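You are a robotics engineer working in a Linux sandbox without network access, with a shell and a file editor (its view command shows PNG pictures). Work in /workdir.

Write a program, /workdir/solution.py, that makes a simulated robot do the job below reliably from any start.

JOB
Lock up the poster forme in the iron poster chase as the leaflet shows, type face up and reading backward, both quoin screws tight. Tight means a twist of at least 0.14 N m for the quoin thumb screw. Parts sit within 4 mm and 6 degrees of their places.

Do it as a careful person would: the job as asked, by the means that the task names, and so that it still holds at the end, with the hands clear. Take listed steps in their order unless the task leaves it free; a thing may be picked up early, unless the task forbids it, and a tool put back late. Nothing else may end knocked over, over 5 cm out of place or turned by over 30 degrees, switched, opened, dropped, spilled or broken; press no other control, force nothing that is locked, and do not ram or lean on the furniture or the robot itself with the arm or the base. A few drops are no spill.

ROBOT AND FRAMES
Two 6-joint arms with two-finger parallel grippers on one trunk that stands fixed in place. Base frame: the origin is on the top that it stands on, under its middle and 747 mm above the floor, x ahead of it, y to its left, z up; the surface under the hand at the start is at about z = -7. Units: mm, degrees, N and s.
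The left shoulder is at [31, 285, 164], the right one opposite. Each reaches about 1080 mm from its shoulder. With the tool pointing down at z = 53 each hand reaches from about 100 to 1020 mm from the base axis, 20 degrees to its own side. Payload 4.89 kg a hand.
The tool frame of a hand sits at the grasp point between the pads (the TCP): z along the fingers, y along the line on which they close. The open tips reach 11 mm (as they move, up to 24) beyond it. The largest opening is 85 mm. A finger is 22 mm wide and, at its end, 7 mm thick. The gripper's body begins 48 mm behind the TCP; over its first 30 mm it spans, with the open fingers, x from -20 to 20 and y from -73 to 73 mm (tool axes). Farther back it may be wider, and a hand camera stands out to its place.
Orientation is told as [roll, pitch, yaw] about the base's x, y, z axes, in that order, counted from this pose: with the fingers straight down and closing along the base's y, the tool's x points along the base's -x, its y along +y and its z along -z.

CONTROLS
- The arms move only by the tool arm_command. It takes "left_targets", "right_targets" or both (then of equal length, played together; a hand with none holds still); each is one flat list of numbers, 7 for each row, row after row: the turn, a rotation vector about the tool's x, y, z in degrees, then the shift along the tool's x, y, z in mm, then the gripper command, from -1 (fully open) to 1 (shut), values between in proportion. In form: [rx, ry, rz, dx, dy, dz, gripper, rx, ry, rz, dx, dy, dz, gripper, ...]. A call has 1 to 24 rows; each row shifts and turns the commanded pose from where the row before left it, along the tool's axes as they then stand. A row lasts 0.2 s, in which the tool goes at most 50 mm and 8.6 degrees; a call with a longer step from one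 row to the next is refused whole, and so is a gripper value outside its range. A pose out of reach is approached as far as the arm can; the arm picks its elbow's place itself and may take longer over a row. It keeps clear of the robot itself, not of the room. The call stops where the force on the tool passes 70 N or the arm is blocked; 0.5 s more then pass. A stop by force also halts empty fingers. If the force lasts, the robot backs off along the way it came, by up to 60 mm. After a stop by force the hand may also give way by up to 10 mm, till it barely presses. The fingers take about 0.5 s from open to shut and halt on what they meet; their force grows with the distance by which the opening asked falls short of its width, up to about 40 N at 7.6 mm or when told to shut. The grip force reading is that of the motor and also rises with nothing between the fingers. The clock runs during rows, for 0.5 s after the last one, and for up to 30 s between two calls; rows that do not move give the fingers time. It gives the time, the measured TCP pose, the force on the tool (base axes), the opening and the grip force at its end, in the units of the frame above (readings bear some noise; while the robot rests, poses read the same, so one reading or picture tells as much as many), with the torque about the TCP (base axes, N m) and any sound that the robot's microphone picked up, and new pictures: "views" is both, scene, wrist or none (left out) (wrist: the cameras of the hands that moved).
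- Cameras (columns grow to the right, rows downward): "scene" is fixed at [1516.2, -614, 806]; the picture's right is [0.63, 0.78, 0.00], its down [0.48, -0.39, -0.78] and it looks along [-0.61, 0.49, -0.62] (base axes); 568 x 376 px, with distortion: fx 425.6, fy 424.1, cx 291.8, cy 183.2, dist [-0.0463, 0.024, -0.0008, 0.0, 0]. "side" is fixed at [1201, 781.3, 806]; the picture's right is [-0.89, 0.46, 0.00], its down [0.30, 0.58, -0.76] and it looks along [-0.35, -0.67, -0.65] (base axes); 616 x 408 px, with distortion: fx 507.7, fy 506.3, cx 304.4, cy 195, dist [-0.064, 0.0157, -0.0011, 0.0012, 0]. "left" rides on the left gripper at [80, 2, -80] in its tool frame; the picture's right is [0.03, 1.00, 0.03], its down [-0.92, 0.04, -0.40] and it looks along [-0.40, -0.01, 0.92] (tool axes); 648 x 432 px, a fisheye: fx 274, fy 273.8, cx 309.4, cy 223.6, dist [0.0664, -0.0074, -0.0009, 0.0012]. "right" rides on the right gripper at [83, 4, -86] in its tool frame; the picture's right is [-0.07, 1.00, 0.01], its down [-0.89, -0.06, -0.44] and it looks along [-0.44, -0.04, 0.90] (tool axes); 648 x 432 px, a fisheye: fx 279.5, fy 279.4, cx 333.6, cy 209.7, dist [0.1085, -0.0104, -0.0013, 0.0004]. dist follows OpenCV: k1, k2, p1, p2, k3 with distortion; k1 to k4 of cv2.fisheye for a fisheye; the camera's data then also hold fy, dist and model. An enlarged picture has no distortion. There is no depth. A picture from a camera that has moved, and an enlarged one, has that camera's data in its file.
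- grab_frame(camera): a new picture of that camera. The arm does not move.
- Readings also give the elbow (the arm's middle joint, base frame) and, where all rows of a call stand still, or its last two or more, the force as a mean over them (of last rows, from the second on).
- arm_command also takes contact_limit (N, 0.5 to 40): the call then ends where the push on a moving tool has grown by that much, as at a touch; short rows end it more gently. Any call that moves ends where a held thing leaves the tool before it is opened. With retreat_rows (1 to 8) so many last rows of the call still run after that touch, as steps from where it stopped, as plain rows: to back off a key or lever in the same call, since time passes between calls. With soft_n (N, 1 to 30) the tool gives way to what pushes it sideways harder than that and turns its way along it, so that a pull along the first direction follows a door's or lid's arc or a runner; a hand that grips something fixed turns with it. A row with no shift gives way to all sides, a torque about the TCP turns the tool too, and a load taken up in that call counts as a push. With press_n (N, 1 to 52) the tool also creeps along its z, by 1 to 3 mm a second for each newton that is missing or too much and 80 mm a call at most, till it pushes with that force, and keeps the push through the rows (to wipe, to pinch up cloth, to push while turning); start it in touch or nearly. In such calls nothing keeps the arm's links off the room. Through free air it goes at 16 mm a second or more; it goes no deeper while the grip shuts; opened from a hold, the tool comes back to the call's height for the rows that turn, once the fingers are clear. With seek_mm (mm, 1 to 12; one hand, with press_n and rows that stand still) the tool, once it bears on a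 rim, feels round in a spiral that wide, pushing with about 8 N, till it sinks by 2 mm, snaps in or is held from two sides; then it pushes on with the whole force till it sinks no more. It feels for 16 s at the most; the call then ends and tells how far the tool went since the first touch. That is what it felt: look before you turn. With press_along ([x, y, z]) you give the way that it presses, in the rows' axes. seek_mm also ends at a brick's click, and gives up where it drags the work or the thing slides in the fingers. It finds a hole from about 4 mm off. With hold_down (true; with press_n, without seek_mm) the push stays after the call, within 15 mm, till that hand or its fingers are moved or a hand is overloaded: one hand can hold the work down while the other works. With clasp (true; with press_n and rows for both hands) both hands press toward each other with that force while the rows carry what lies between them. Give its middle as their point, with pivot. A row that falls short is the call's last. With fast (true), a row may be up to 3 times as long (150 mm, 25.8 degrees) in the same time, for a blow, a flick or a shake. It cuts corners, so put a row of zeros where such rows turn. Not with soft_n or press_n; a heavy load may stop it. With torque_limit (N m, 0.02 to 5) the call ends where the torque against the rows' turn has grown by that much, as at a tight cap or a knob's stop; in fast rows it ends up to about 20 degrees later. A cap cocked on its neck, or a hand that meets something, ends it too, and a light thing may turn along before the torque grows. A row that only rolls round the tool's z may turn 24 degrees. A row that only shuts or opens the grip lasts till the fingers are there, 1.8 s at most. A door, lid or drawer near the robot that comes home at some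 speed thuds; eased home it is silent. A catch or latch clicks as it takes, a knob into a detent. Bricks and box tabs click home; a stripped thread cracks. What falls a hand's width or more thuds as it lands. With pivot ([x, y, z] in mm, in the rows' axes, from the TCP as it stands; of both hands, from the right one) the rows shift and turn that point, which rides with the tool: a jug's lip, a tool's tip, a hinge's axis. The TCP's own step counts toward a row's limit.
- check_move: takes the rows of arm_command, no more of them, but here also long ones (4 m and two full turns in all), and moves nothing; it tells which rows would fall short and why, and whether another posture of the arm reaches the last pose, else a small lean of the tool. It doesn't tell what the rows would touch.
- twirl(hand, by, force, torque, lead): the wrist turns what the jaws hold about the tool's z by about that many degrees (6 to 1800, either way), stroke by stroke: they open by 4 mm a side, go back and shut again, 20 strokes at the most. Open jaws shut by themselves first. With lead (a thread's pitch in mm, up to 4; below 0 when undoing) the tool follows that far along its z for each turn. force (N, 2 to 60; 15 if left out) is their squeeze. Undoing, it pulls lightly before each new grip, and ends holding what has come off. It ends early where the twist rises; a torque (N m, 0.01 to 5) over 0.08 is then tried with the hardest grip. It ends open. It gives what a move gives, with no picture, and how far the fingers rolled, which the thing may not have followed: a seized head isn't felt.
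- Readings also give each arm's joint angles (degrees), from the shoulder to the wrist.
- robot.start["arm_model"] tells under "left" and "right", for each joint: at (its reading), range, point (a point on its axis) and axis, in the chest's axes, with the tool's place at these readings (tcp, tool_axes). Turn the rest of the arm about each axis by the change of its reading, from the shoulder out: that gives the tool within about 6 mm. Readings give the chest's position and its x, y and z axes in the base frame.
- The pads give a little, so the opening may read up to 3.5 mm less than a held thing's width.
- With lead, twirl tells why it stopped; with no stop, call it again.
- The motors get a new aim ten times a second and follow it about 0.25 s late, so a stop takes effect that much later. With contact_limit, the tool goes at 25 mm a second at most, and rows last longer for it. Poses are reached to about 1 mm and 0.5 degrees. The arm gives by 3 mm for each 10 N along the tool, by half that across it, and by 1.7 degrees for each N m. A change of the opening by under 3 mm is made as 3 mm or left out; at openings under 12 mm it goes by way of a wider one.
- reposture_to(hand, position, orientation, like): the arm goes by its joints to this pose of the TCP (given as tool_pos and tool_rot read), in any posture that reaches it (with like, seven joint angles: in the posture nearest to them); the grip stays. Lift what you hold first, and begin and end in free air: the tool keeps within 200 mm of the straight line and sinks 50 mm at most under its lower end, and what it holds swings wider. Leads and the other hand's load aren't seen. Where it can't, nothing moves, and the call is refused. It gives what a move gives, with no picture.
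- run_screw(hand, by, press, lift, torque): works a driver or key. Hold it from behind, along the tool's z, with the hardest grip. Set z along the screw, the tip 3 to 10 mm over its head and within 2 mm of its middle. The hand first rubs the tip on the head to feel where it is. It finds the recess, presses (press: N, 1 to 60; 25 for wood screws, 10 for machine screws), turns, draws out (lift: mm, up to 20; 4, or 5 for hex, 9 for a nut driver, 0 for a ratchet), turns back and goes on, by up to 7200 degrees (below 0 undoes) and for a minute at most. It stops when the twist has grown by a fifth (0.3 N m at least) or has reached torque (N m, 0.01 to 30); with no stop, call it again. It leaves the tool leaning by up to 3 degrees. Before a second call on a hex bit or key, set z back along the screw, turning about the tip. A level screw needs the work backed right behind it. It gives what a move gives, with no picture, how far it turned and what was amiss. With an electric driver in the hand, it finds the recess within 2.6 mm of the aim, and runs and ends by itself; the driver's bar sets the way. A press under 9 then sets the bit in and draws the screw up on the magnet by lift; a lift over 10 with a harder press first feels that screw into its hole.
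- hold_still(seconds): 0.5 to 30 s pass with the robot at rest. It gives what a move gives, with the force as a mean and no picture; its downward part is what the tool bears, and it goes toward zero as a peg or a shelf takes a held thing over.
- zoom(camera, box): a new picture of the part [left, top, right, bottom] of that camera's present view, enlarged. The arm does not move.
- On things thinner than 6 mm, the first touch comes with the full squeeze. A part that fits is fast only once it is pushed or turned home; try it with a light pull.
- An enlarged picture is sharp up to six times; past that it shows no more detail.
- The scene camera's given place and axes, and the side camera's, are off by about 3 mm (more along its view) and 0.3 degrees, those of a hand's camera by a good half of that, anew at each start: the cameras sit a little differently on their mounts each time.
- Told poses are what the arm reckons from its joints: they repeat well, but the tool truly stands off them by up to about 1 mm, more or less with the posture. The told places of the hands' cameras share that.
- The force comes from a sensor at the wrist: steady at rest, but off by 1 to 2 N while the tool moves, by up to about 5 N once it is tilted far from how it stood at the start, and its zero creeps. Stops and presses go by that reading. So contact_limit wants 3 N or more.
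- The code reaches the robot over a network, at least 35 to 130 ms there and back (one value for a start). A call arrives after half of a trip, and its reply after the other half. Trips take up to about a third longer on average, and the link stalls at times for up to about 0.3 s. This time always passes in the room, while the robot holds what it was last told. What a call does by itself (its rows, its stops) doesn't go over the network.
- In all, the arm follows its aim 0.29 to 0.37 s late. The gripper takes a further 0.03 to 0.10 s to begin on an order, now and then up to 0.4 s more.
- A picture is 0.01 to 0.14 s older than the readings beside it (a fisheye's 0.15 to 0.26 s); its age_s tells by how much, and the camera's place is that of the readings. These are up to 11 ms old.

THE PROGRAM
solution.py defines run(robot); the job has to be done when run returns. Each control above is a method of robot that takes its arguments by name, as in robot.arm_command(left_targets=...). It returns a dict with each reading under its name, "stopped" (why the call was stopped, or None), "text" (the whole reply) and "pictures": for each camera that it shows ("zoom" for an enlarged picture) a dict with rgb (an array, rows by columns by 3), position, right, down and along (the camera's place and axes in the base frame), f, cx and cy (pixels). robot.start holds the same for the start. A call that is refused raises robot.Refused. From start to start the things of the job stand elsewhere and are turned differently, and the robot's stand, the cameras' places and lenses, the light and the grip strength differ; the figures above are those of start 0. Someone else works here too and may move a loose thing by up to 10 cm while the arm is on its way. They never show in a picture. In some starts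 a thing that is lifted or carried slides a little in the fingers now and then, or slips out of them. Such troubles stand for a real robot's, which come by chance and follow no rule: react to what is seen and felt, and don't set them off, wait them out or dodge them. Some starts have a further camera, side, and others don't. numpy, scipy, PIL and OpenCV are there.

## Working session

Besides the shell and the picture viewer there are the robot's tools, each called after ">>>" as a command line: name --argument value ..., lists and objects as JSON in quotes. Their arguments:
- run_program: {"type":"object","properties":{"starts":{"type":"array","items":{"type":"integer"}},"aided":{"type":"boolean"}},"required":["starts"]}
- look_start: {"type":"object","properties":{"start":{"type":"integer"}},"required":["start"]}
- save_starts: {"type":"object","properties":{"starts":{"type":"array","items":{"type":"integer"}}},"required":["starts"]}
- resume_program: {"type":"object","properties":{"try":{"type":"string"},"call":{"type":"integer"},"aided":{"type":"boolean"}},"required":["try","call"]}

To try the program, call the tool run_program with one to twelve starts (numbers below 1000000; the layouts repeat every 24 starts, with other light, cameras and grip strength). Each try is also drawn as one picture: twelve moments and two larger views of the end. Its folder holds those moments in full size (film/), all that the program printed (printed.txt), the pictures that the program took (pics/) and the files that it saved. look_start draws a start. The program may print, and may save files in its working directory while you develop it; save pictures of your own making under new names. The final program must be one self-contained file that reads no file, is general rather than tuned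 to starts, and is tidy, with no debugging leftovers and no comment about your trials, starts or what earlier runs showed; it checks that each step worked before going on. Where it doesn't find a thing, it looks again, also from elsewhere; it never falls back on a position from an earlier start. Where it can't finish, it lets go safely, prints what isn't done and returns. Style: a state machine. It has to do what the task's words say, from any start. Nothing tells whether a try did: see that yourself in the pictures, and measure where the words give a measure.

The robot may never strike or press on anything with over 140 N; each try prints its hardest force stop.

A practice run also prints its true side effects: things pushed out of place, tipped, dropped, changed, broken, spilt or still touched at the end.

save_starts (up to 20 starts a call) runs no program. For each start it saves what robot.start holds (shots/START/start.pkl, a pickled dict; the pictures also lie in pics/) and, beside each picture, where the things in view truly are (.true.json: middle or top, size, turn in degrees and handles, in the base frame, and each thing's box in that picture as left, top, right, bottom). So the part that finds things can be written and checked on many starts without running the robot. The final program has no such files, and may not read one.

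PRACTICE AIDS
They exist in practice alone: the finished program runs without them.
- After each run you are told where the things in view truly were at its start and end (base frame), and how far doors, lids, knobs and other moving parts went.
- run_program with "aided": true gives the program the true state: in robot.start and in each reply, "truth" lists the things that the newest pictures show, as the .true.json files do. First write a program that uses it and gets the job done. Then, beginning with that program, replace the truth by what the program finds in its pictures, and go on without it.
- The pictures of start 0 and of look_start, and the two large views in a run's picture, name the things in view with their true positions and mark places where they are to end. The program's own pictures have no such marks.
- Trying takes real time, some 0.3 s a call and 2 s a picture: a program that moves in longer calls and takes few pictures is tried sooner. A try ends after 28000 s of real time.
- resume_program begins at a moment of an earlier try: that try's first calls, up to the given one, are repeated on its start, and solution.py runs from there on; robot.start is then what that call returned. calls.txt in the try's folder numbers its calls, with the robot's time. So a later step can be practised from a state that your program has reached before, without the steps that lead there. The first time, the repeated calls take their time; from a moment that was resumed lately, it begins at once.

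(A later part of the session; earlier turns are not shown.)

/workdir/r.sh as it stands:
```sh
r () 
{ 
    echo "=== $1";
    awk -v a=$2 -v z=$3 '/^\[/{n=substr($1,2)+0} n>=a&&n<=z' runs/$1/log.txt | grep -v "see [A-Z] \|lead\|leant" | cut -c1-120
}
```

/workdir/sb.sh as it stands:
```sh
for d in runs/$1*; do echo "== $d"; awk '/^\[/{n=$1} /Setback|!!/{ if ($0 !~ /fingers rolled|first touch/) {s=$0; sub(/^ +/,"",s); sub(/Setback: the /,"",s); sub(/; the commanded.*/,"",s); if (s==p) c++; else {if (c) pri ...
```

>>> run_program --starts '[305,307,308,310,311,314,315,317,318,328,330,333]'

```text
start 305: the program ran to its end; ended at 935 s after 548 calls; force stops 0; side effects: none; picture: runs/051_start305/film.png
truly, at the start (base frame, mm): poster letter p middle [933.0, -464.0, 2.0], turned -50.0 degrees; poster letter r middle [975.0, -355.0, 2.0], turned -25.0 degrees; poster letter i middle [982.0, -160.0, 2.0], turned -161.0 degrees; poster letter n middle [857.0, -360.0, 2.0], turned 134.0 degrees; poster letter t middle [782.0, -603.0, 2.0], turned -127.0 degrees; poster letter s middle [674.0, -423.0, 2.0], turned -136.0 degrees; poster letter a middle [740.0, -314.0, 2.0], turned 16.0 degrees; poster letter l middle [664.0, -331.0, 2.0], turned -24.0 degrees; poster letter e middle [785.0, -458.0, 2.0], turned -63.0 degrees; beech furniture stick middle [938.0, 179.0, -1.0], turned 72.0 degrees; beech furniture stick middle [1021.0, 1.0, -1.0], turned -124.0 degrees; brass rule middle [709.0, 126.0, 2.0], turned 107.0 degrees; red side stick middle [649.0, 134.0, -1.0], turned 89.0 degrees; steel quoin middle [827.0, 111.0, 3.0], turned 84.0 degrees; steel quoin middle [743.0, -517.0, 3.0], turned 179.0 degrees; quoin thumb screw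 middle [961.0, 376.0, 4.0], turned 42.0 degrees
truly, at the end (base frame, mm): poster letter p middle [700.0, -79.0, 15.0], turned 89.0 degrees; poster letter r middle [699.0, -112.0, 15.0], turned 89.0 degrees; poster letter i middle [699.0, -137.0, 15.0], turned -91.0 degrees; poster letter n middle [699.0, -163.0, 15.0], turned 89.0 degrees; poster letter t middle [698.0, -196.0, 15.0], turned 89.0 degrees; poster letter s middle [674.0, -423.0, 2.0], turned -136.0 degrees; poster letter a middle [740.0, -314.0, 2.0], turned 16.0 degrees; poster letter l middle [664.0, -331.0, 2.0], turned -24.0 degrees; poster letter e middle [900.0, -301.0, 2.0], turned -1.0 degrees; beech furniture stick middle [664.0, -136.0, 11.0], turned -91.0 degrees; beech furniture stick middle [955.0, -119.0, -1.0], turned -121.0 degrees; brass rule middle [732.0, -137.0, 15.0], turned 89.0 degrees; red side stick middle [719.0, 142.0, -1.0], turned 29.0 degrees; steel quoin middle [827.0, 111.0, 3.0], turned 84.0 degrees; steel quoin middle [743.0, -517.0, 3.0], turned 179.0 degrees; quoin thumb screw middle [961.0, 376.0, 4.0], turned 42.0 degrees
Not done: the letter E is not in its place {0: 3, 7: 19}

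start 307: the program ran to its end; ended at 2303 s after 1095 calls; force stops 0; side effects: none; picture: runs/051_start307/film.png
truly, at the start (base frame, mm): poster letter p middle [850.0, -323.0, 10.0], turned 176.0 degrees; poster letter r middle [963.0, -278.0, 10.0], turned 92.0 degrees; poster letter i middle [1048.0, -323.0, 10.0], turned 135.0 degrees; poster letter n middle [682.0, -490.0, 10.0], turned 88.0 degrees; poster letter t middle [674.0, -243.0, 10.0], turned 89.0 degrees; poster letter s middle [703.0, -352.0, 10.0], turned -12.0 degrees; poster letter a middle [760.0, -290.0, 10.0], turned 32.0 degrees; poster letter l middle [794.0, -390.0, 10.0], turned -146.0 degrees; poster letter e middle [645.0, -375.0, 10.0], turned 6.0 degrees; beech furniture stick middle [1009.0, 251.0, 6.0], turned -153.0 degrees; beech furniture stick middle [948.0, -8.0, 6.0], turned 40.0 degrees; brass rule middle [728.0, 154.0, 10.0], turned -92.0 degrees; red side stick middle [866.0, -550.0, 6.0], turned 51.0 degrees; steel quoin middle [826.0, 114.0, 10.0], turned 104.0 degrees; steel quoin middle [902.0, -156.0, 10.0], turned -106.0 degrees; quoin thumb screw middle [674.0, 131.0, 11.0], turned -165.0 degrees
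truly, at the end (base frame, mm): poster letter p middle [719.0, -70.0, 21.0], turned 88.0 degrees; poster letter r middle [718.0, -100.0, 21.0], turned 88.0 degrees; poster letter i middle [717.0, -124.0, 21.0], turned -92.0 degrees; poster letter n middle [716.0, -148.0, 21.0], turned 88.0 degrees; poster letter t middle [715.0, -179.0, 21.0], turned 88.0 degrees; poster letter s middle [779.0, -75.0, 21.0], turned 88.0 degrees; poster letter a middle [778.0, -111.0, 21.0], turned 88.0 degrees; poster letter l middle [777.0, -146.0, 21.0], turned 88.0 degrees; poster letter e middle [775.0, -178.0, 21.0], turned 88.0 degrees; beech furniture stick middle [810.0, -127.0, 18.0], turned 88.0 degrees; beech furniture stick middle [684.0, -123.0, 18.0], turned 88.0 degrees; brass rule middle [747.0, -125.0, 21.0], turned -92.0 degrees; red side stick middle [761.0, -47.0, 18.0], turned 177.0 degrees; steel quoin middle [760.0, -30.0, 22.0], turned 177.0 degrees; steel quoin middle [830.0, -128.0, 22.0], turned -93.0 degrees; quoin thumb screw middle [830.0, -128.0, 33.0], turned 50.0 degrees
locked {6: 5}

start 308: the program ran to its end; ended at 2371 s after 1211 calls; force stops 0; side effects: none; picture: runs/051_start308/film.png
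truly, at the start (base frame, mm): poster letter p middle [877.0, -322.0, 11.0], turned 139.0 degrees; poster letter r middle [1031.0, -125.0, 11.0], turned -119.0 degrees; poster letter i middle [663.0, -343.0, 11.0], turned 45.0 degrees; poster letter n middle [861.0, -214.0, 11.0], turned 106.0 degrees; poster letter t middle [766.0, -175.0, 11.0], turned -3.0 degrees; poster letter s middle [681.0, -229.0, 11.0], turned -125.0 degrees; poster letter a middle [994.0, -47.0, 11.0], turned 98.0 degrees; poster letter l middle [801.0, -340.0, 11.0], turned -162.0 degrees; poster letter e middle [798.0, -269.0, 11.0], turned -95.0 degrees; beech furniture stick middle [840.0, 215.0, 7.0], turned 84.0 degrees; beech furniture stick middle [1015.0, 272.0, 7.0], turned -148.0 degrees; brass rule middle [959.0, 137.0, 11.0], turned -62.0 degrees; red side stick middle [785.0, 234.0, 7.0], turned 78.0 degrees; steel quoin middle [889.0, 533.0, 11.0], turned 10.0 degrees; steel quoin middle [862.0, -452.0, 11.0], turned 7.0 degrees; quoin thumb screw middle [942.0, 370.0, 13.0], turned -128.0 degrees
truly, at the end (base frame, mm): poster letter p middle [748.0, 40.0, 22.0], turned 85.0 degrees; poster letter r middle [746.0, 10.0, 22.0], turned 85.0 degrees; poster letter i middle [744.0, -13.0, 22.0], turned 85.0 degrees; poster letter n middle [742.0, -37.0, 22.0], turned 85.0 degrees; poster letter t middle [739.0, -67.0, 22.0], turned 85.0 degrees; poster letter s middle [808.0, 33.0, 22.0], turned 85.0 degrees; poster letter a middle [805.0, -4.0, 22.0], turned 85.0 degrees; poster letter l middle [802.0, -38.0, 22.0], turned 85.0 degrees; poster letter e middle [799.0, -70.0, 22.0], turned 85.0 degrees; beech furniture stick middle [711.0, -10.0, 19.0], turned -95.0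 degrees; beech furniture stick middle [836.0, -21.0, 19.0], turned 85.0 degrees; brass rule middle [774.0, -15.0, 22.0], turned -95.0 degrees; red side stick middle [792.0, 60.0, 19.0], turned -6.0 degrees; steel quoin middle [791.0, 78.0, 23.0], turned -6.0 degrees; steel quoin middle [855.0, -23.0, 23.0], turned -96.0 degrees; quoin thumb screw middle [791.0, 78.0, 34.0], turned -27.0 degrees
locked {1: 4, 7: 2, 8: 2, 15: 3}

start 310: the program ran to its end; ended at 2152 s after 1186 calls; force stops 0; side effects: none; picture: runs/051_start310/film.png
truly, at the start (base frame, mm): poster letter p middle [1009.0, -110.0, 7.0], turned -154.0 degrees; poster letter r middle [700.0, -276.0, 7.0], turned 16.0 degrees; poster letter i middle [752.0, -514.0, 7.0], turned -174.0 degrees; poster letter n middle [901.0, -359.0, 7.0], turned -112.0 degrees; poster letter t middle [967.0, -513.0, 7.0], turned 166.0 degrees; poster letter s middle [1011.0, -255.0, 7.0], turned 79.0 degrees; poster letter a middle [798.0, -269.0, 7.0], turned 75.0 degrees; poster letter l middle [961.0, -378.0, 7.0], turned 4.0 degrees; poster letter e middle [993.0, -193.0, 7.0], turned -18.0 degrees; beech furniture stick middle [843.0, 139.0, 3.0], turned -92.0 degrees; beech furniture stick middle [682.0, 134.0, 3.0], turned -89.0 degrees; brass rule middle [1027.0, 299.0, 7.0], turned -75.0 degrees; red side stick middle [742.0, 189.0, 3.0], turned -105.0 degrees; steel quoin middle [790.0, 434.0, 7.0], turned 144.0 degrees; steel quoin middle [808.0, -408.0, 7.0], turned -69.0 degrees; quoin thumb screw middle [872.0, 244.0, 9.0], turned 167.0 degrees
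truly, at the end (base frame, mm): poster letter p middle [758.0, -49.0, 18.0], turned 92.0 degrees; poster letter r middle [759.0, -78.0, 18.0], turned 92.0 degrees; poster letter i middle [759.0, -101.0, 18.0], turned -88.0 degrees; poster letter n middle [760.0, -125.0, 18.0], turned 92.0 degrees; poster letter t middle [761.0, -154.0, 18.0], turned 92.0 degrees; poster letter s middle [816.0, -50.0, 18.0], turned 92.0 degrees; poster letter a middle [818.0, -85.0, 18.0], turned 92.0 degrees; poster letter l middle [819.0, -119.0, 18.0], turned 92.0 degrees; poster letter e middle [820.0, -150.0, 18.0], turned 92.0 degrees; beech furniture stick middle [728.0, -102.0, 15.0], turned 92.0 degrees; beech furniture stick middle [850.0, -98.0, 15.0], turned 92.0 degrees; brass rule middle [789.0, -100.0, 18.0], turned 92.0 degrees; red side stick middle [797.0, -26.0, 15.0], turned 2.0 degrees; steel quoin middle [795.0, -8.0, 19.0], turned -179.0 degrees; steel quoin middle [869.0, -98.0, 19.0], turned 91.0 degrees; quoin thumb screw middle [795.0, -8.0, 30.0], turned 161.0 degrees
locked {1: 3, 5: 5, 6: 2}

start 311: the program ran to its end; ended at 2383 s after 1213 calls; force stops 0; side effects: none; picture: runs/051_start311/film.png
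truly, at the start (base frame, mm): poster letter p middle [929.0, -56.0, 11.0], turned -112.0 degrees; poster letter r middle [792.0, -218.0, 11.0], turned 49.0 degrees; poster letter i middle [897.0, -371.0, 11.0], turned -94.0 degrees; poster letter n middle [866.0, -193.0, 11.0], turned -80.0 degrees; poster letter t middle [702.0, -509.0, 11.0], turned -91.0 degrees; poster letter s middle [870.0, -527.0, 11.0], turned 31.0 degrees; poster letter a middle [683.0, -242.0, 11.0], turned 24.0 degrees; poster letter l middle [752.0, -284.0, 11.0], turned 61.0 degrees; poster letter e middle [907.0, -276.0, 11.0], turned -78.0 degrees; beech furniture stick middle [1001.0, 111.0, 8.0], turned 109.0 degrees; beech furniture stick middle [777.0, 182.0, 8.0], turned 76.0 degrees; brass rule middle [736.0, 425.0, 11.0], turned 91.0 degrees; red side stick middle [685.0, 215.0, 8.0], turned -94.0 degrees; steel quoin middle [866.0, 154.0, 12.0], turned 84.0 degrees; steel quoin middle [686.0, -376.0, 12.0], turned -5.0 degrees; quoin thumb screw middle [895.0, 48.0, 13.0], turned 143.0 degrees
truly, at the end (base frame, mm): poster letter p middle [723.0, -1.0, 24.0], turned 87.0 degrees; poster letter r middle [721.0, -32.0, 24.0], turned 87.0 degrees; poster letter i middle [719.0, -56.0, 24.0], turned -93.0 degrees; poster letter n middle [718.0, -81.0, 24.0], turned 87.0 degrees; poster letter t middle [716.0, -113.0, 24.0], turned 87.0 degrees; poster letter s middle [785.0, -6.0, 24.0], turned 87.0 degrees; poster letter a middle [783.0, -45.0, 24.0], turned 87.0 degrees; poster letter l middle [781.0, -81.0, 24.0], turned 87.0 degrees; poster letter e middle [779.0, -114.0, 24.0], turned 87.0 degrees; beech furniture stick middle [817.0, -62.0, 20.0], turned 86.0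 degrees; beech furniture stick middle [685.0, -54.0, 20.0], turned 87.0 degrees; brass rule middle [751.0, -58.0, 24.0], turned 87.0 degrees; red side stick middle [766.0, 21.0, 20.0], turned 177.0 degrees; steel quoin middle [768.0, 40.0, 24.0], turned -4.0 degrees; steel quoin middle [836.0, -63.0, 24.0], turned 86.0 degrees; quoin thumb screw middle [836.0, -63.0, 36.0], turned 63.0 degrees
locked {7: 5, 8: 2, 12: 2}

start 314: the program ran to its end; ended at 2016 s after 1085 calls; force stops 0; side effects: none; picture: runs/051_start314/film.png
truly, at the start (base frame, mm): poster letter p middle [919.0, -460.0, 2.0], turned -78.0 degrees; poster letter r middle [779.0, -505.0, 2.0], turned -166.0 degrees; poster letter i middle [664.0, -564.0, 2.0], turned -118.0 degrees; poster letter n middle [704.0, -283.0, 2.0], turned -73.0 degrees; poster letter t middle [916.0, -389.0, 2.0], turned 76.0 degrees; poster letter s middle [996.0, -302.0, 2.0], turned -68.0 degrees; poster letter a middle [788.0, -289.0, 2.0], turned -99.0 degrees; poster letter l middle [661.0, -473.0, 2.0], turned -54.0 degrees; poster letter e middle [727.0, -402.0, 2.0], turned -48.0 degrees; beech furniture stick middle [812.0, 118.0, -1.0], turned -94.0 degrees; beech furniture stick middle [769.0, 105.0, -1.0], turned 84.0 degrees; brass rule middle [892.0, 117.0, 2.0], turned 89.0 degrees; red side stick middle [713.0, 147.0, -1.0], turned 77.0 degrees; steel quoin middle [990.0, -43.0, 3.0], turned 90.0 degrees; steel quoin middle [779.0, -617.0, 3.0], turned -159.0 degrees; quoin thumb screw middle [956.0, 384.0, 4.0], turned 51.0 degrees
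truly, at the end (base frame, mm): poster letter p middle [745.0, -84.0, 15.0], turned 83.0 degrees; poster letter r middle [741.0, -116.0, 15.0], turned 83.0 degrees; poster letter i middle [738.0, -140.0, 15.0], turned -97.0 degrees; poster letter n middle [735.0, -165.0, 15.0], turned 83.0 degrees; poster letter t middle [731.0, -197.0, 15.0], turned 83.0 degrees; poster letter s middle [808.0, -94.0, 15.0], turned 83.0 degrees; poster letter a middle [803.0, -132.0, 15.0], turned 83.0 degrees; poster letter l middle [799.0, -168.0, 15.0], turned 83.0 degrees; poster letter e middle [795.0, -202.0, 15.0], turned 83.0 degrees; beech furniture stick middle [704.0, -136.0, 11.0], turned -97.0 degrees; beech furniture stick middle [836.0, -152.0, 11.0], turned 83.0 degrees; brass rule middle [770.0, -144.0, 15.0], turned 83.0 degrees; red side stick middle [790.0, -64.0, 11.0], turned 173.0 degrees; steel quoin middle [792.0, -45.0, 15.0], turned 172.0 degrees; steel quoin middle [856.0, -154.0, 15.0], turned -98.0 degrees; quoin thumb screw middle [856.0, -154.0, 27.0], turned 32.0 degrees
locked {7: 3, 12: 3, 13: 2}

start 315: the program ran to its end; ended at 1834 s after 971 calls; force stops 0; side effects: none; picture: runs/051_start315/film.png
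truly, at the start (base frame, mm): poster letter p middle [905.0, -445.0, 9.0], turned 137.0 degrees; poster letter r middle [696.0, -293.0, 9.0], turned -7.0 degrees; poster letter i middle [815.0, -258.0, 9.0], turned 97.0 degrees; poster letter n middle [954.0, -318.0, 9.0], turned -137.0 degrees; poster letter t middle [800.0, -472.0, 9.0], turned -17.0 degrees; poster letter s middle [678.0, -369.0, 9.0], turned -63.0 degrees; poster letter a middle [974.0, -159.0, 9.0], turned -81.0 degrees; poster letter l middle [776.0, -321.0, 9.0], turned 5.0 degrees; poster letter e middle [983.0, -467.0, 9.0], turned -13.0 degrees; beech furniture stick middle [886.0, 147.0, 5.0], turned 90.0 degrees; beech furniture stick middle [998.0, 333.0, 5.0], turned 6.0 degrees; brass rule middle [834.0, 142.0, 9.0], turned 84.0 degrees; red side stick middle [762.0, 121.0, 5.0], turned -83.0 degrees; steel quoin middle [1041.0, -40.0, 9.0], turned 83.0 degrees; steel quoin middle [784.0, -593.0, 9.0], turned -37.0 degrees; quoin thumb screw middle [841.0, 390.0, 11.0], turned 126.0 degrees
truly, at the end (base frame, mm): poster letter p middle [751.0, -71.0, 21.0], turned 83.0 degrees; poster letter r middle [747.0, -101.0, 21.0], turned 83.0 degrees; poster letter i middle [745.0, -124.0, 21.0], turned -97.0 degrees; poster letter n middle [742.0, -149.0, 21.0], turned 83.0 degrees; poster letter t middle [738.0, -179.0, 21.0], turned 83.0 degrees; poster letter s middle [811.0, -81.0, 21.0], turned 83.0 degrees; poster letter a middle [807.0, -117.0, 21.0], turned 83.0 degrees; poster letter l middle [803.0, -152.0, 21.0], turned 83.0 degrees; poster letter e middle [799.0, -184.0, 21.0], turned 83.0 degrees; beech furniture stick middle [838.0, -135.0, 17.0], turned 83.0 degrees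; beech furniture stick middle [712.0, -121.0, 17.0], turned -97.0 degrees; brass rule middle [775.0, -128.0, 21.0], turned 83.0 degrees; red side stick middle [795.0, -51.0, 17.0], turned -8.0 degrees; steel quoin middle [798.0, -34.0, 21.0], turned 172.0 degrees; steel quoin middle [857.0, -138.0, 21.0], turned 82.0 degrees; quoin thumb screw middle [857.0, -138.0, 33.0], turned 86.0 degrees
locked {7: 2, 14: 2}

start 317: the program ran to its end; ended at 1993 s after 1041 calls; force stops 0; side effects: none; picture: runs/051_start317/film.png
truly, at the start (base frame, mm): poster letter p middle [810.0, -160.0, 10.0], turned -97.0 degrees; poster letter r middle [704.0, -161.0, 10.0], turned 113.0 degrees; poster letter i middle [666.0, -444.0, 10.0], turned -52.0 degrees; poster letter n middle [961.0, -356.0, 10.0], turned 173.0 degrees; poster letter t middle [860.0, -223.0, 10.0], turned -159.0 degrees; poster letter s middle [927.0, -132.0, 10.0], turned -97.0 degrees; poster letter a middle [1054.0, -65.0, 10.0], turned 14.0 degrees; poster letter l middle [891.0, -469.0, 10.0], turned 83.0 degrees; poster letter e middle [977.0, 10.0, 10.0], turned -116.0 degrees; beech furniture stick middle [900.0, 278.0, 6.0], turned 88.0 degrees; beech furniture stick middle [798.0, 190.0, 6.0], turned 3.0 degrees; brass rule middle [729.0, 295.0, 10.0], turned 93.0 degrees; red side stick middle [694.0, 284.0, 6.0], turned 89.0 degrees; steel quoin middle [992.0, 215.0, 10.0], turned -160.0 degrees; steel quoin middle [804.0, -375.0, 10.0], turned 30.0 degrees; quoin thumb screw middle [896.0, 529.0, 11.0], turned -56.0 degrees
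truly, at the end (base frame, mm): poster letter p middle [742.0, 61.0, 21.0], turned 90.0 degrees; poster letter r middle [741.0, 31.0, 21.0], turned 90.0 degrees; poster letter i middle [741.0, 8.0, 21.0], turned 90.0 degrees; poster letter n middle [741.0, -16.0, 21.0], turned 89.0 degrees; poster letter t middle [741.0, -46.0, 21.0], turned 89.0 degrees; poster letter s middle [801.0, 58.0, 21.0], turned 89.0 degrees; poster letter a middle [801.0, 22.0, 21.0], turned 89.0 degrees; poster letter l middle [801.0, -12.0, 21.0], turned 89.0 degrees; poster letter e middle [800.0, -44.0, 21.0], turned 89.0 degrees; beech furniture stick middle [833.0, 7.0, 18.0], turned 89.0 degrees; beech furniture stick middle [709.0, 8.0, 18.0], turned 90.0 degrees; brass rule middle [771.0, 8.0, 21.0], turned 89.0 degrees; red side stick middle [782.0, 83.0, 18.0], turned 179.0 degrees; steel quoin middle [784.0, 102.0, 21.0], turned 179.0 degrees; steel quoin middle [852.0, 7.0, 21.0], turned -92.0 degrees; quoin thumb screw middle [852.0, 7.0, 33.0], turned -96.0 degrees
locked {0: 2, 7: 6}

start 318: the program ran to its end; ended at 2089 s after 1042 calls; force stops 0; side effects: none; picture: runs/051_start318/film.png
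truly, at the start (base frame, mm): poster letter p middle [663.0, -458.0, 2.0], turned -123.0 degrees; poster letter r middle [974.0, 11.0, 2.0], turned -100.0 degrees; poster letter i middle [683.0, -180.0, 2.0], turned 137.0 degrees; poster letter n middle [920.0, -300.0, 2.0], turned 72.0 degrees; poster letter t middle [857.0, -155.0, 2.0], turned -111.0 degrees; poster letter s middle [679.0, -327.0, 2.0], turned -150.0 degrees; poster letter a middle [765.0, -157.0, 2.0], turned -136.0 degrees; poster letter l middle [753.0, -431.0, 2.0], turned -121.0 degrees; poster letter e middle [943.0, -137.0, 2.0], turned 99.0 degrees; beech furniture stick middle [817.0, 297.0, -2.0], turned 83.0 degrees; beech furniture stick middle [742.0, 300.0, -2.0], turned 71.0 degrees; brass rule middle [950.0, 136.0, 2.0], turned 40.0 degrees; red side stick middle [668.0, 278.0, -2.0], turned 86.0 degrees; steel quoin middle [995.0, 323.0, 2.0], turned -148.0 degrees; steel quoin middle [820.0, -388.0, 2.0], turned 86.0 degrees; quoin thumb screw middle [955.0, 420.0, 3.0], turned 143.0 degrees
truly, at the end (base frame, mm): poster letter p middle [718.0, 86.0, 13.0], turned 88.0 degrees; poster letter r middle [717.0, 56.0, 13.0], turned 88.0 degrees; poster letter i middle [717.0, 33.0, 13.0], turned -92.0 degrees; poster letter n middle [716.0, 9.0, 13.0], turned 88.0 degrees; poster letter t middle [715.0, -21.0, 13.0], turned 88.0 degrees; poster letter s middle [778.0, 82.0, 13.0], turned 88.0 degrees; poster letter a middle [777.0, 46.0, 13.0], turned 88.0 degrees; poster letter l middle [776.0, 11.0, 13.0], turned 88.0 degrees; poster letter e middle [775.0, -20.0, 13.0], turned 88.0 degrees; beech furniture stick middle [684.0, 34.0, 10.0], turned -92.0 degrees; beech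 furniture stick middle [809.0, 31.0, 10.0], turned 88.0 degrees; brass rule middle [747.0, 32.0, 13.0], turned 88.0 degrees; red side stick middle [759.0, 109.0, 10.0], turned -2.0 degrees; steel quoin middle [761.0, 127.0, 13.0], turned -2.0 degrees; steel quoin middle [828.0, 30.0, 13.0], turned -93.0 degrees; quoin thumb screw middle [761.0, 127.0, 25.0], turned 106.0 degrees
locked {0: 3, 1: 3}

start 328: the program ran to its end; ended at 1796 s after 932 calls; force stops 0; side effects: none; picture: runs/051_start328/film.png
truly, at the start (base frame, mm): poster letter p middle [824.0, -278.0, 9.0], turned -179.0 degrees; poster letter r middle [665.0, -300.0, 9.0], turned -157.0 degrees; poster letter i middle [1027.0, -258.0, 9.0], turned -24.0 degrees; poster letter n middle [579.0, -43.0, 9.0], turned -110.0 degrees; poster letter t middle [835.0, -383.0, 9.0], turned 115.0 degrees; poster letter s middle [792.0, -210.0, 9.0], turned 20.0 degrees; poster letter a middle [906.0, -450.0, 9.0], turned -7.0 degrees; poster letter l middle [922.0, -210.0, 9.0], turned 169.0 degrees; poster letter e middle [672.0, -379.0, 9.0], turned 4.0 degrees; beech furniture stick middle [951.0, 116.0, 5.0], turned 51.0 degrees; beech furniture stick middle [778.0, 198.0, 5.0], turned 54.0 degrees; brass rule middle [702.0, 464.0, 9.0], turned -121.0 degrees; red side stick middle [680.0, 201.0, 5.0], turned 95.0 degrees; steel quoin middle [997.0, 372.0, 9.0], turned -35.0 degrees; steel quoin middle [742.0, -524.0, 9.0], turned 4.0 degrees; quoin thumb screw middle [876.0, 278.0, 11.0], turned -5.0 degrees
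truly, at the end (base frame, mm): poster letter p middle [724.0, 13.0, 20.0], turned 89.0 degrees; poster letter r middle [724.0, -16.0, 20.0], turned 89.0 degrees; poster letter i middle [724.0, -39.0, 20.0], turned 89.0 degrees; poster letter n middle [723.0, -63.0, 20.0], turned 89.0 degrees; poster letter t middle [723.0, -92.0, 20.0], turned 89.0 degrees; poster letter s middle [784.0, 10.0, 20.0], turned 89.0 degrees; poster letter a middle [783.0, -26.0, 20.0], turned 89.0 degrees; poster letter l middle [783.0, -60.0, 20.0], turned 89.0 degrees; poster letter e middle [782.0, -91.0, 20.0], turned 89.0 degrees; beech furniture stick middle [815.0, -40.0, 17.0], turned -91.0 degrees; beech furniture stick middle [692.0, -39.0, 17.0], turned -91.0 degrees; brass rule middle [753.0, -39.0, 20.0], turned -91.0 degrees; red side stick middle [765.0, 37.0, 17.0], turned 178.0 degrees; steel quoin middle [765.0, 54.0, 21.0], turned -2.0 degrees; steel quoin middle [834.0, -40.0, 21.0], turned 88.0 degrees; quoin thumb screw middle [765.0, 54.0, 32.0], turned -136.0 degrees
locked {1: 2}

start 330: the program ran to its end; ended at 1844 s after 1028 calls; force stops 0; side effects: none; picture: runs/051_start330/film.png
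truly, at the start (base frame, mm): poster letter p middle [917.0, -360.0, 5.0], turned -31.0 degrees; poster letter r middle [807.0, -341.0, 5.0], turned -50.0 degrees; poster letter i middle [941.0, -430.0, 5.0], turned 170.0 degrees; poster letter n middle [888.0, -281.0, 5.0], turned 83.0 degrees; poster letter t middle [721.0, -510.0, 5.0], turned -58.0 degrees; poster letter s middle [731.0, -261.0, 5.0], turned -150.0 degrees; poster letter a middle [801.0, -244.0, 5.0], turned -21.0 degrees; poster letter l middle [949.0, -126.0, 5.0], turned -20.0 degrees; poster letter e middle [663.0, -269.0, 5.0], turned -86.0 degrees; beech furniture stick middle [747.0, 184.0, 2.0], turned 77.0 degrees; beech furniture stick middle [901.0, 87.0, 2.0], turned -83.0 degrees; brass rule middle [808.0, 209.0, 5.0], turned 101.0 degrees; red side stick middle [704.0, 214.0, 2.0], turned 86.0 degrees; steel quoin middle [830.0, 515.0, 6.0], turned 159.0 degrees; steel quoin middle [807.0, -164.0, 6.0], turned -18.0 degrees; quoin thumb screw middle [963.0, 68.0, 7.0], turned -157.0 degrees
truly, at the end (base frame, mm): poster letter p middle [735.0, 32.0, 17.0], turned 87.0 degrees; poster letter r middle [733.0, 4.0, 17.0], turned 87.0 degrees; poster letter i middle [732.0, -19.0, 17.0], turned -93.0 degrees; poster letter n middle [731.0, -42.0, 17.0], turned 87.0 degrees; poster letter t middle [729.0, -71.0, 17.0], turned 87.0 degrees; poster letter s middle [793.0, 27.0, 17.0], turned 87.0 degrees; poster letter a middle [791.0, -8.0, 17.0], turned 87.0 degrees; poster letter l middle [789.0, -41.0, 17.0], turned 87.0 degrees; poster letter e middle [787.0, -72.0, 17.0], turned 87.0 degrees; beech furniture stick middle [701.0, -17.0, 13.0], turned -93.0 degrees; beech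 furniture stick middle [822.0, -24.0, 13.0], turned -94.0 degrees; brass rule middle [761.0, -20.0, 17.0], turned -93.0 degrees; red side stick middle [776.0, 53.0, 13.0], turned -4.0 degrees; steel quoin middle [776.0, 70.0, 17.0], turned -4.0 degrees; steel quoin middle [840.0, -25.0, 17.0], turned 85.0 degrees; quoin thumb screw middle [776.0, 70.0, 28.0], turned 95.0 degrees
locked {7: 3, 12: 3}

start 333: the program ran to its end; ended at 2908 s after 1501 calls; force stops 0; side effects: none; picture: runs/051_start333/film.png
truly, at the start (base frame, mm): poster letter p middle [1072.0, -89.0, 6.0], turned -85.0 degrees; poster letter r middle [755.0, -176.0, 6.0], turned 26.0 degrees; poster letter i middle [999.0, -101.0, 6.0], turned 68.0 degrees; poster letter n middle [739.0, -435.0, 6.0], turned 49.0 degrees; poster letter t middle [911.0, -373.0, 6.0], turned -62.0 degrees; poster letter s middle [950.0, -33.0, 6.0], turned 70.0 degrees; poster letter a middle [786.0, -84.0, 6.0], turned -99.0 degrees; poster letter l middle [906.0, -111.0, 6.0], turned 139.0 degrees; poster letter e middle [729.0, -270.0, 6.0], turned 74.0 degrees; beech furniture stick middle [759.0, 356.0, 2.0], turned -89.0 degrees; beech furniture stick middle [974.0, 78.0, 2.0], turned -85.0 degrees; brass rule middle [802.0, 285.0, 6.0], turned 87.0 degrees; red side stick middle [697.0, 464.0, 2.0], turned 98.0 degrees; steel quoin middle [877.0, 294.0, 6.0], turned -93.0 degrees; steel quoin middle [841.0, -283.0, 6.0], turned -34.0 degrees; quoin thumb screw middle [847.0, 393.0, 7.0], turned -158.0 degrees
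truly, at the end (base frame, mm): poster letter p middle [745.0, 106.0, 17.0], turned 92.0 degrees; poster letter r middle [745.0, 77.0, 17.0], turned 92.0 degrees; poster letter i middle [746.0, 55.0, 17.0], turned -88.0 degrees; poster letter n middle [747.0, 32.0, 17.0], turned 92.0 degrees; poster letter t middle [748.0, 3.0, 17.0], turned 92.0 degrees; poster letter s middle [802.0, 105.0, 17.0], turned 92.0 degrees; poster letter a middle [803.0, 70.0, 17.0], turned 92.0 degrees; poster letter l middle [804.0, 37.0, 17.0], turned 92.0 degrees; poster letter e middle [805.0, 7.0, 17.0], turned 92.0 degrees; beech furniture stick middle [715.0, 54.0, 13.0], turned -88.0 degrees; beech furniture stick middle [834.0, 58.0, 13.0], turned 92.0 degrees; brass rule middle [775.0, 56.0, 17.0], turned -88.0 degrees; red side stick middle [782.0, 128.0, 13.0], turned 2.0 degrees; steel quoin middle [853.0, 58.0, 17.0], turned -89.0 degrees; steel quoin middle [782.0, 146.0, 17.0], turned 1.0 degrees; quoin thumb screw middle [853.0, 58.0, 28.0], turned 78.0 degrees
locked {0: 3, 1: 4, 7: 3, 9: 3, 11: 3}
```

```bash
cd /workdir && bash sb.sh 051 && source r.sh && r 051_start305 440 548 | cut -c1-160 | head -150
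```

```text
== runs/051_start305
[72] !! 81 stopped in row 3 (left hand): the held thing left the tool
[72] beech stick has slipped out of the jaws.
[425] letter E lies askew in the jaws.
[441] Setback: something is in the way of the letter E. x14
== runs/051_start307
[455] rule is not where it was. x2
== runs/051_start308
[218] letter T is not where it was.
[575] !! 587 stopped in row 6 (right hand): the held thing left the tool
[575] letter L has slipped out of the jaws.
[845] !! 889 stopped in row 10 (right hand): the held thing left the tool
[845] quoin has slipped out of the jaws.
[941] !! 952 stopped in row 10 (left hand): the held thing left the tool
[941] screw has slipped out of the jaws.
== runs/051_start310
[123] side stick is not where it was.
[338] Setback: there is no room round the letter S.
[362] !! 371 stopped in row 3 (right hand): the held thing left the tool
[362] side stick has slipped out of the jaws.
[494] Setback: there is no room round the rule.
== runs/051_start311
[684] !! 695 stopped in row 7 (right hand): the held thing left the tool
[684] letter L has slipped out of the jaws.
[892] !! 901 stopped in row 3 (left hand): the held thing left the tool
[892] side stick has slipped out of the jaws.
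== runs/051_start314
[348] !! 358 stopped in row 3 (left hand): the held thing left the tool
[348] side stick has slipped out of the jaws.
[437] letter L is not where it was.
[659] !! 671 stopped in row 14 (left hand): the held thing left the tool
[659] side stick has slipped out of the jaws.
[747] quoin does not go down into the chase.
== runs/051_start315
[730] left arm has no room where it is to go.
== runs/051_start317
[65] beech stick does not lie as it was thought to. x2
[413] !! 423 stopped in row 3 (left hand): the held thing left the tool
[413] side stick has slipped out of the jaws.
== runs/051_start318
[64] beech stick is not where it was.
[304] letter N does not lie as it was thought to.
== runs/051_start328

== runs/051_start330
[701] fingers met something behind the side stick.
== runs/051_start333
[107] !! 119 stopped in row 6 (left hand): the held thing left the tool
[107] beech stick has slipped out of the jaws.
[1104] !! 1112 stopped in row 3 (right hand): the held thing left the tool
[1104] beech stick has slipped out of the jaws.
=== 051_start305
[441] RECOVER E t 783.3
  hold -1.2 0.7 15.3 r 0.1 0.7 0.6 0.23 0.22 0.23 0.37
  lowered 19.4 off -0.0 -0.1 19.4 F 0.1 0.2 0.8
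Setback: something is in the way of the letter E.
[447] RECOVER E t 793.0
  hold -1.1 0.4 14.9 r 0.8 0.4 1.3 0.23 0.22 0.25 0.37
  lowered 19.5 off 0.4 -0.0 19.5 F 0.0 -0.1 1.0
Setback: something is in the way of the letter E.
[455] RECOVER E t 803.4
  hold -1.9 0.8 17.2 r 0.3 -0.2 0.6 0.25 0.22 0.24 0.33
  lowered 19.3 off 0.1 0.2 19.3 F -0.2 0.2 1.0
Setback: something is in the way of the letter E.
[463] RECOVER E t 815.4
  hold -1.2 0.8 14.7 r -0.5 0.5 -0.0 0.24 0.20 0.22 0.39
  lowered 19.4 off 0.8 -0.2 19.4 F -0.5 0.6 0.9
Setback: something is in the way of the letter E.
[471] RECOVER E t 827.3
  hold -1.0 0.8 14.5 r -0.2 0.3 0.2 0.24 0.21 0.29 0.39
  lowered 19.1 off 0.2 -0.2 19.1 F 0.2 0.2 1.6
Setback: something is in the way of the letter E.
[479] RECOVER E t 837.6
  hold -1.0 0.5 14.6 r -0.2 0.8 -0.0 0.22 0.20 0.25 0.37
  lowered 19.0 off 0.8 0.6 19.0 F 0.0 0.3 0.9
Setback: something is in the way of the letter E.
[486] RECOVER E t 846.9
  hold -1.0 0.8 14.9 r 0.2 0.4 0.2 0.23 0.22 0.23 0.37
  lowered 19.0 off 0.3 0.2 19.0 F -0.6 0.3 0.8
Setback: something is in the way of the letter E.
[491] RECOVER E t 854.0
  hold -0.8 0.7 14.4 r -0.3 0.7 -0.2 0.24 0.22 0.23 0.39
  lowered 18.9 off 0.1 -0.7 18.9 F -0.3 0.4 0.5
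Setback: something is in the way of the letter E.
[499] RECOVER E t 864.5
  hold -1.2 0.8 14.8 r 0.1 0.8 0.0 0.25 0.21 0.23 0.37
  lowered 18.6 off 0.5 -0.5 18.6 F -0.5 0.3 1.5
Setback: something is in the way of the letter E.
[507] RECOVER E t 874.6
  hold -1.1 0.7 14.5 r 0.2 0.3 -0.0 0.24 0.22 0.22 0.37
  lowered 18.7 off 0.3 -0.5 18.7 F -0.4 0.2 0.5
Setback: something is in the way of the letter E.
[512] RECOVER E t 881.9
  hold -0.8 0.6 14.5 r -0.1 0.5 -0.3 0.27 0.21 0.24 0.39
  lowered 18.3 off 0.7 -0.4 18.3 F -0.2 0.3 0.8
Setback: something is in the way of the letter E.
[517] RECOVER E t 889.0
  hold -0.8 0.6 14.4 r 0.0 0.1 -0.1 0.25 0.23 0.29 0.35
  lowered 18.6 off 0.2 0.3 18.6 F -1.1 0.3 1.1
Setback: something is in the way of the letter E.
[525] RECOVER E t 900.3
  hold -0.9 0.7 14.3 r 0.1 0.6 -0.2 0.24 0.21 0.25 0.38
  lowered 18.6 off 1.0 0.5 18.6 F -0.4 0.0 1.3
Setback: something is in the way of the letter E.
[533] RECOVER E t 911.6
  hold -2.3 0.4 17.2 r -0.2 0.4 -0.5 0.24 0.21 0.22 0.31
  lowered 18.1 off -0.2 -0.2 18.1 F -0.7 0.6 0.4
Setback: something is in the way of the letter E.
[541] LEAVE E t 922.0
Not done: the letter E is not in its place; the letter L is not in its place; the letter A is not in its place; the lett
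```

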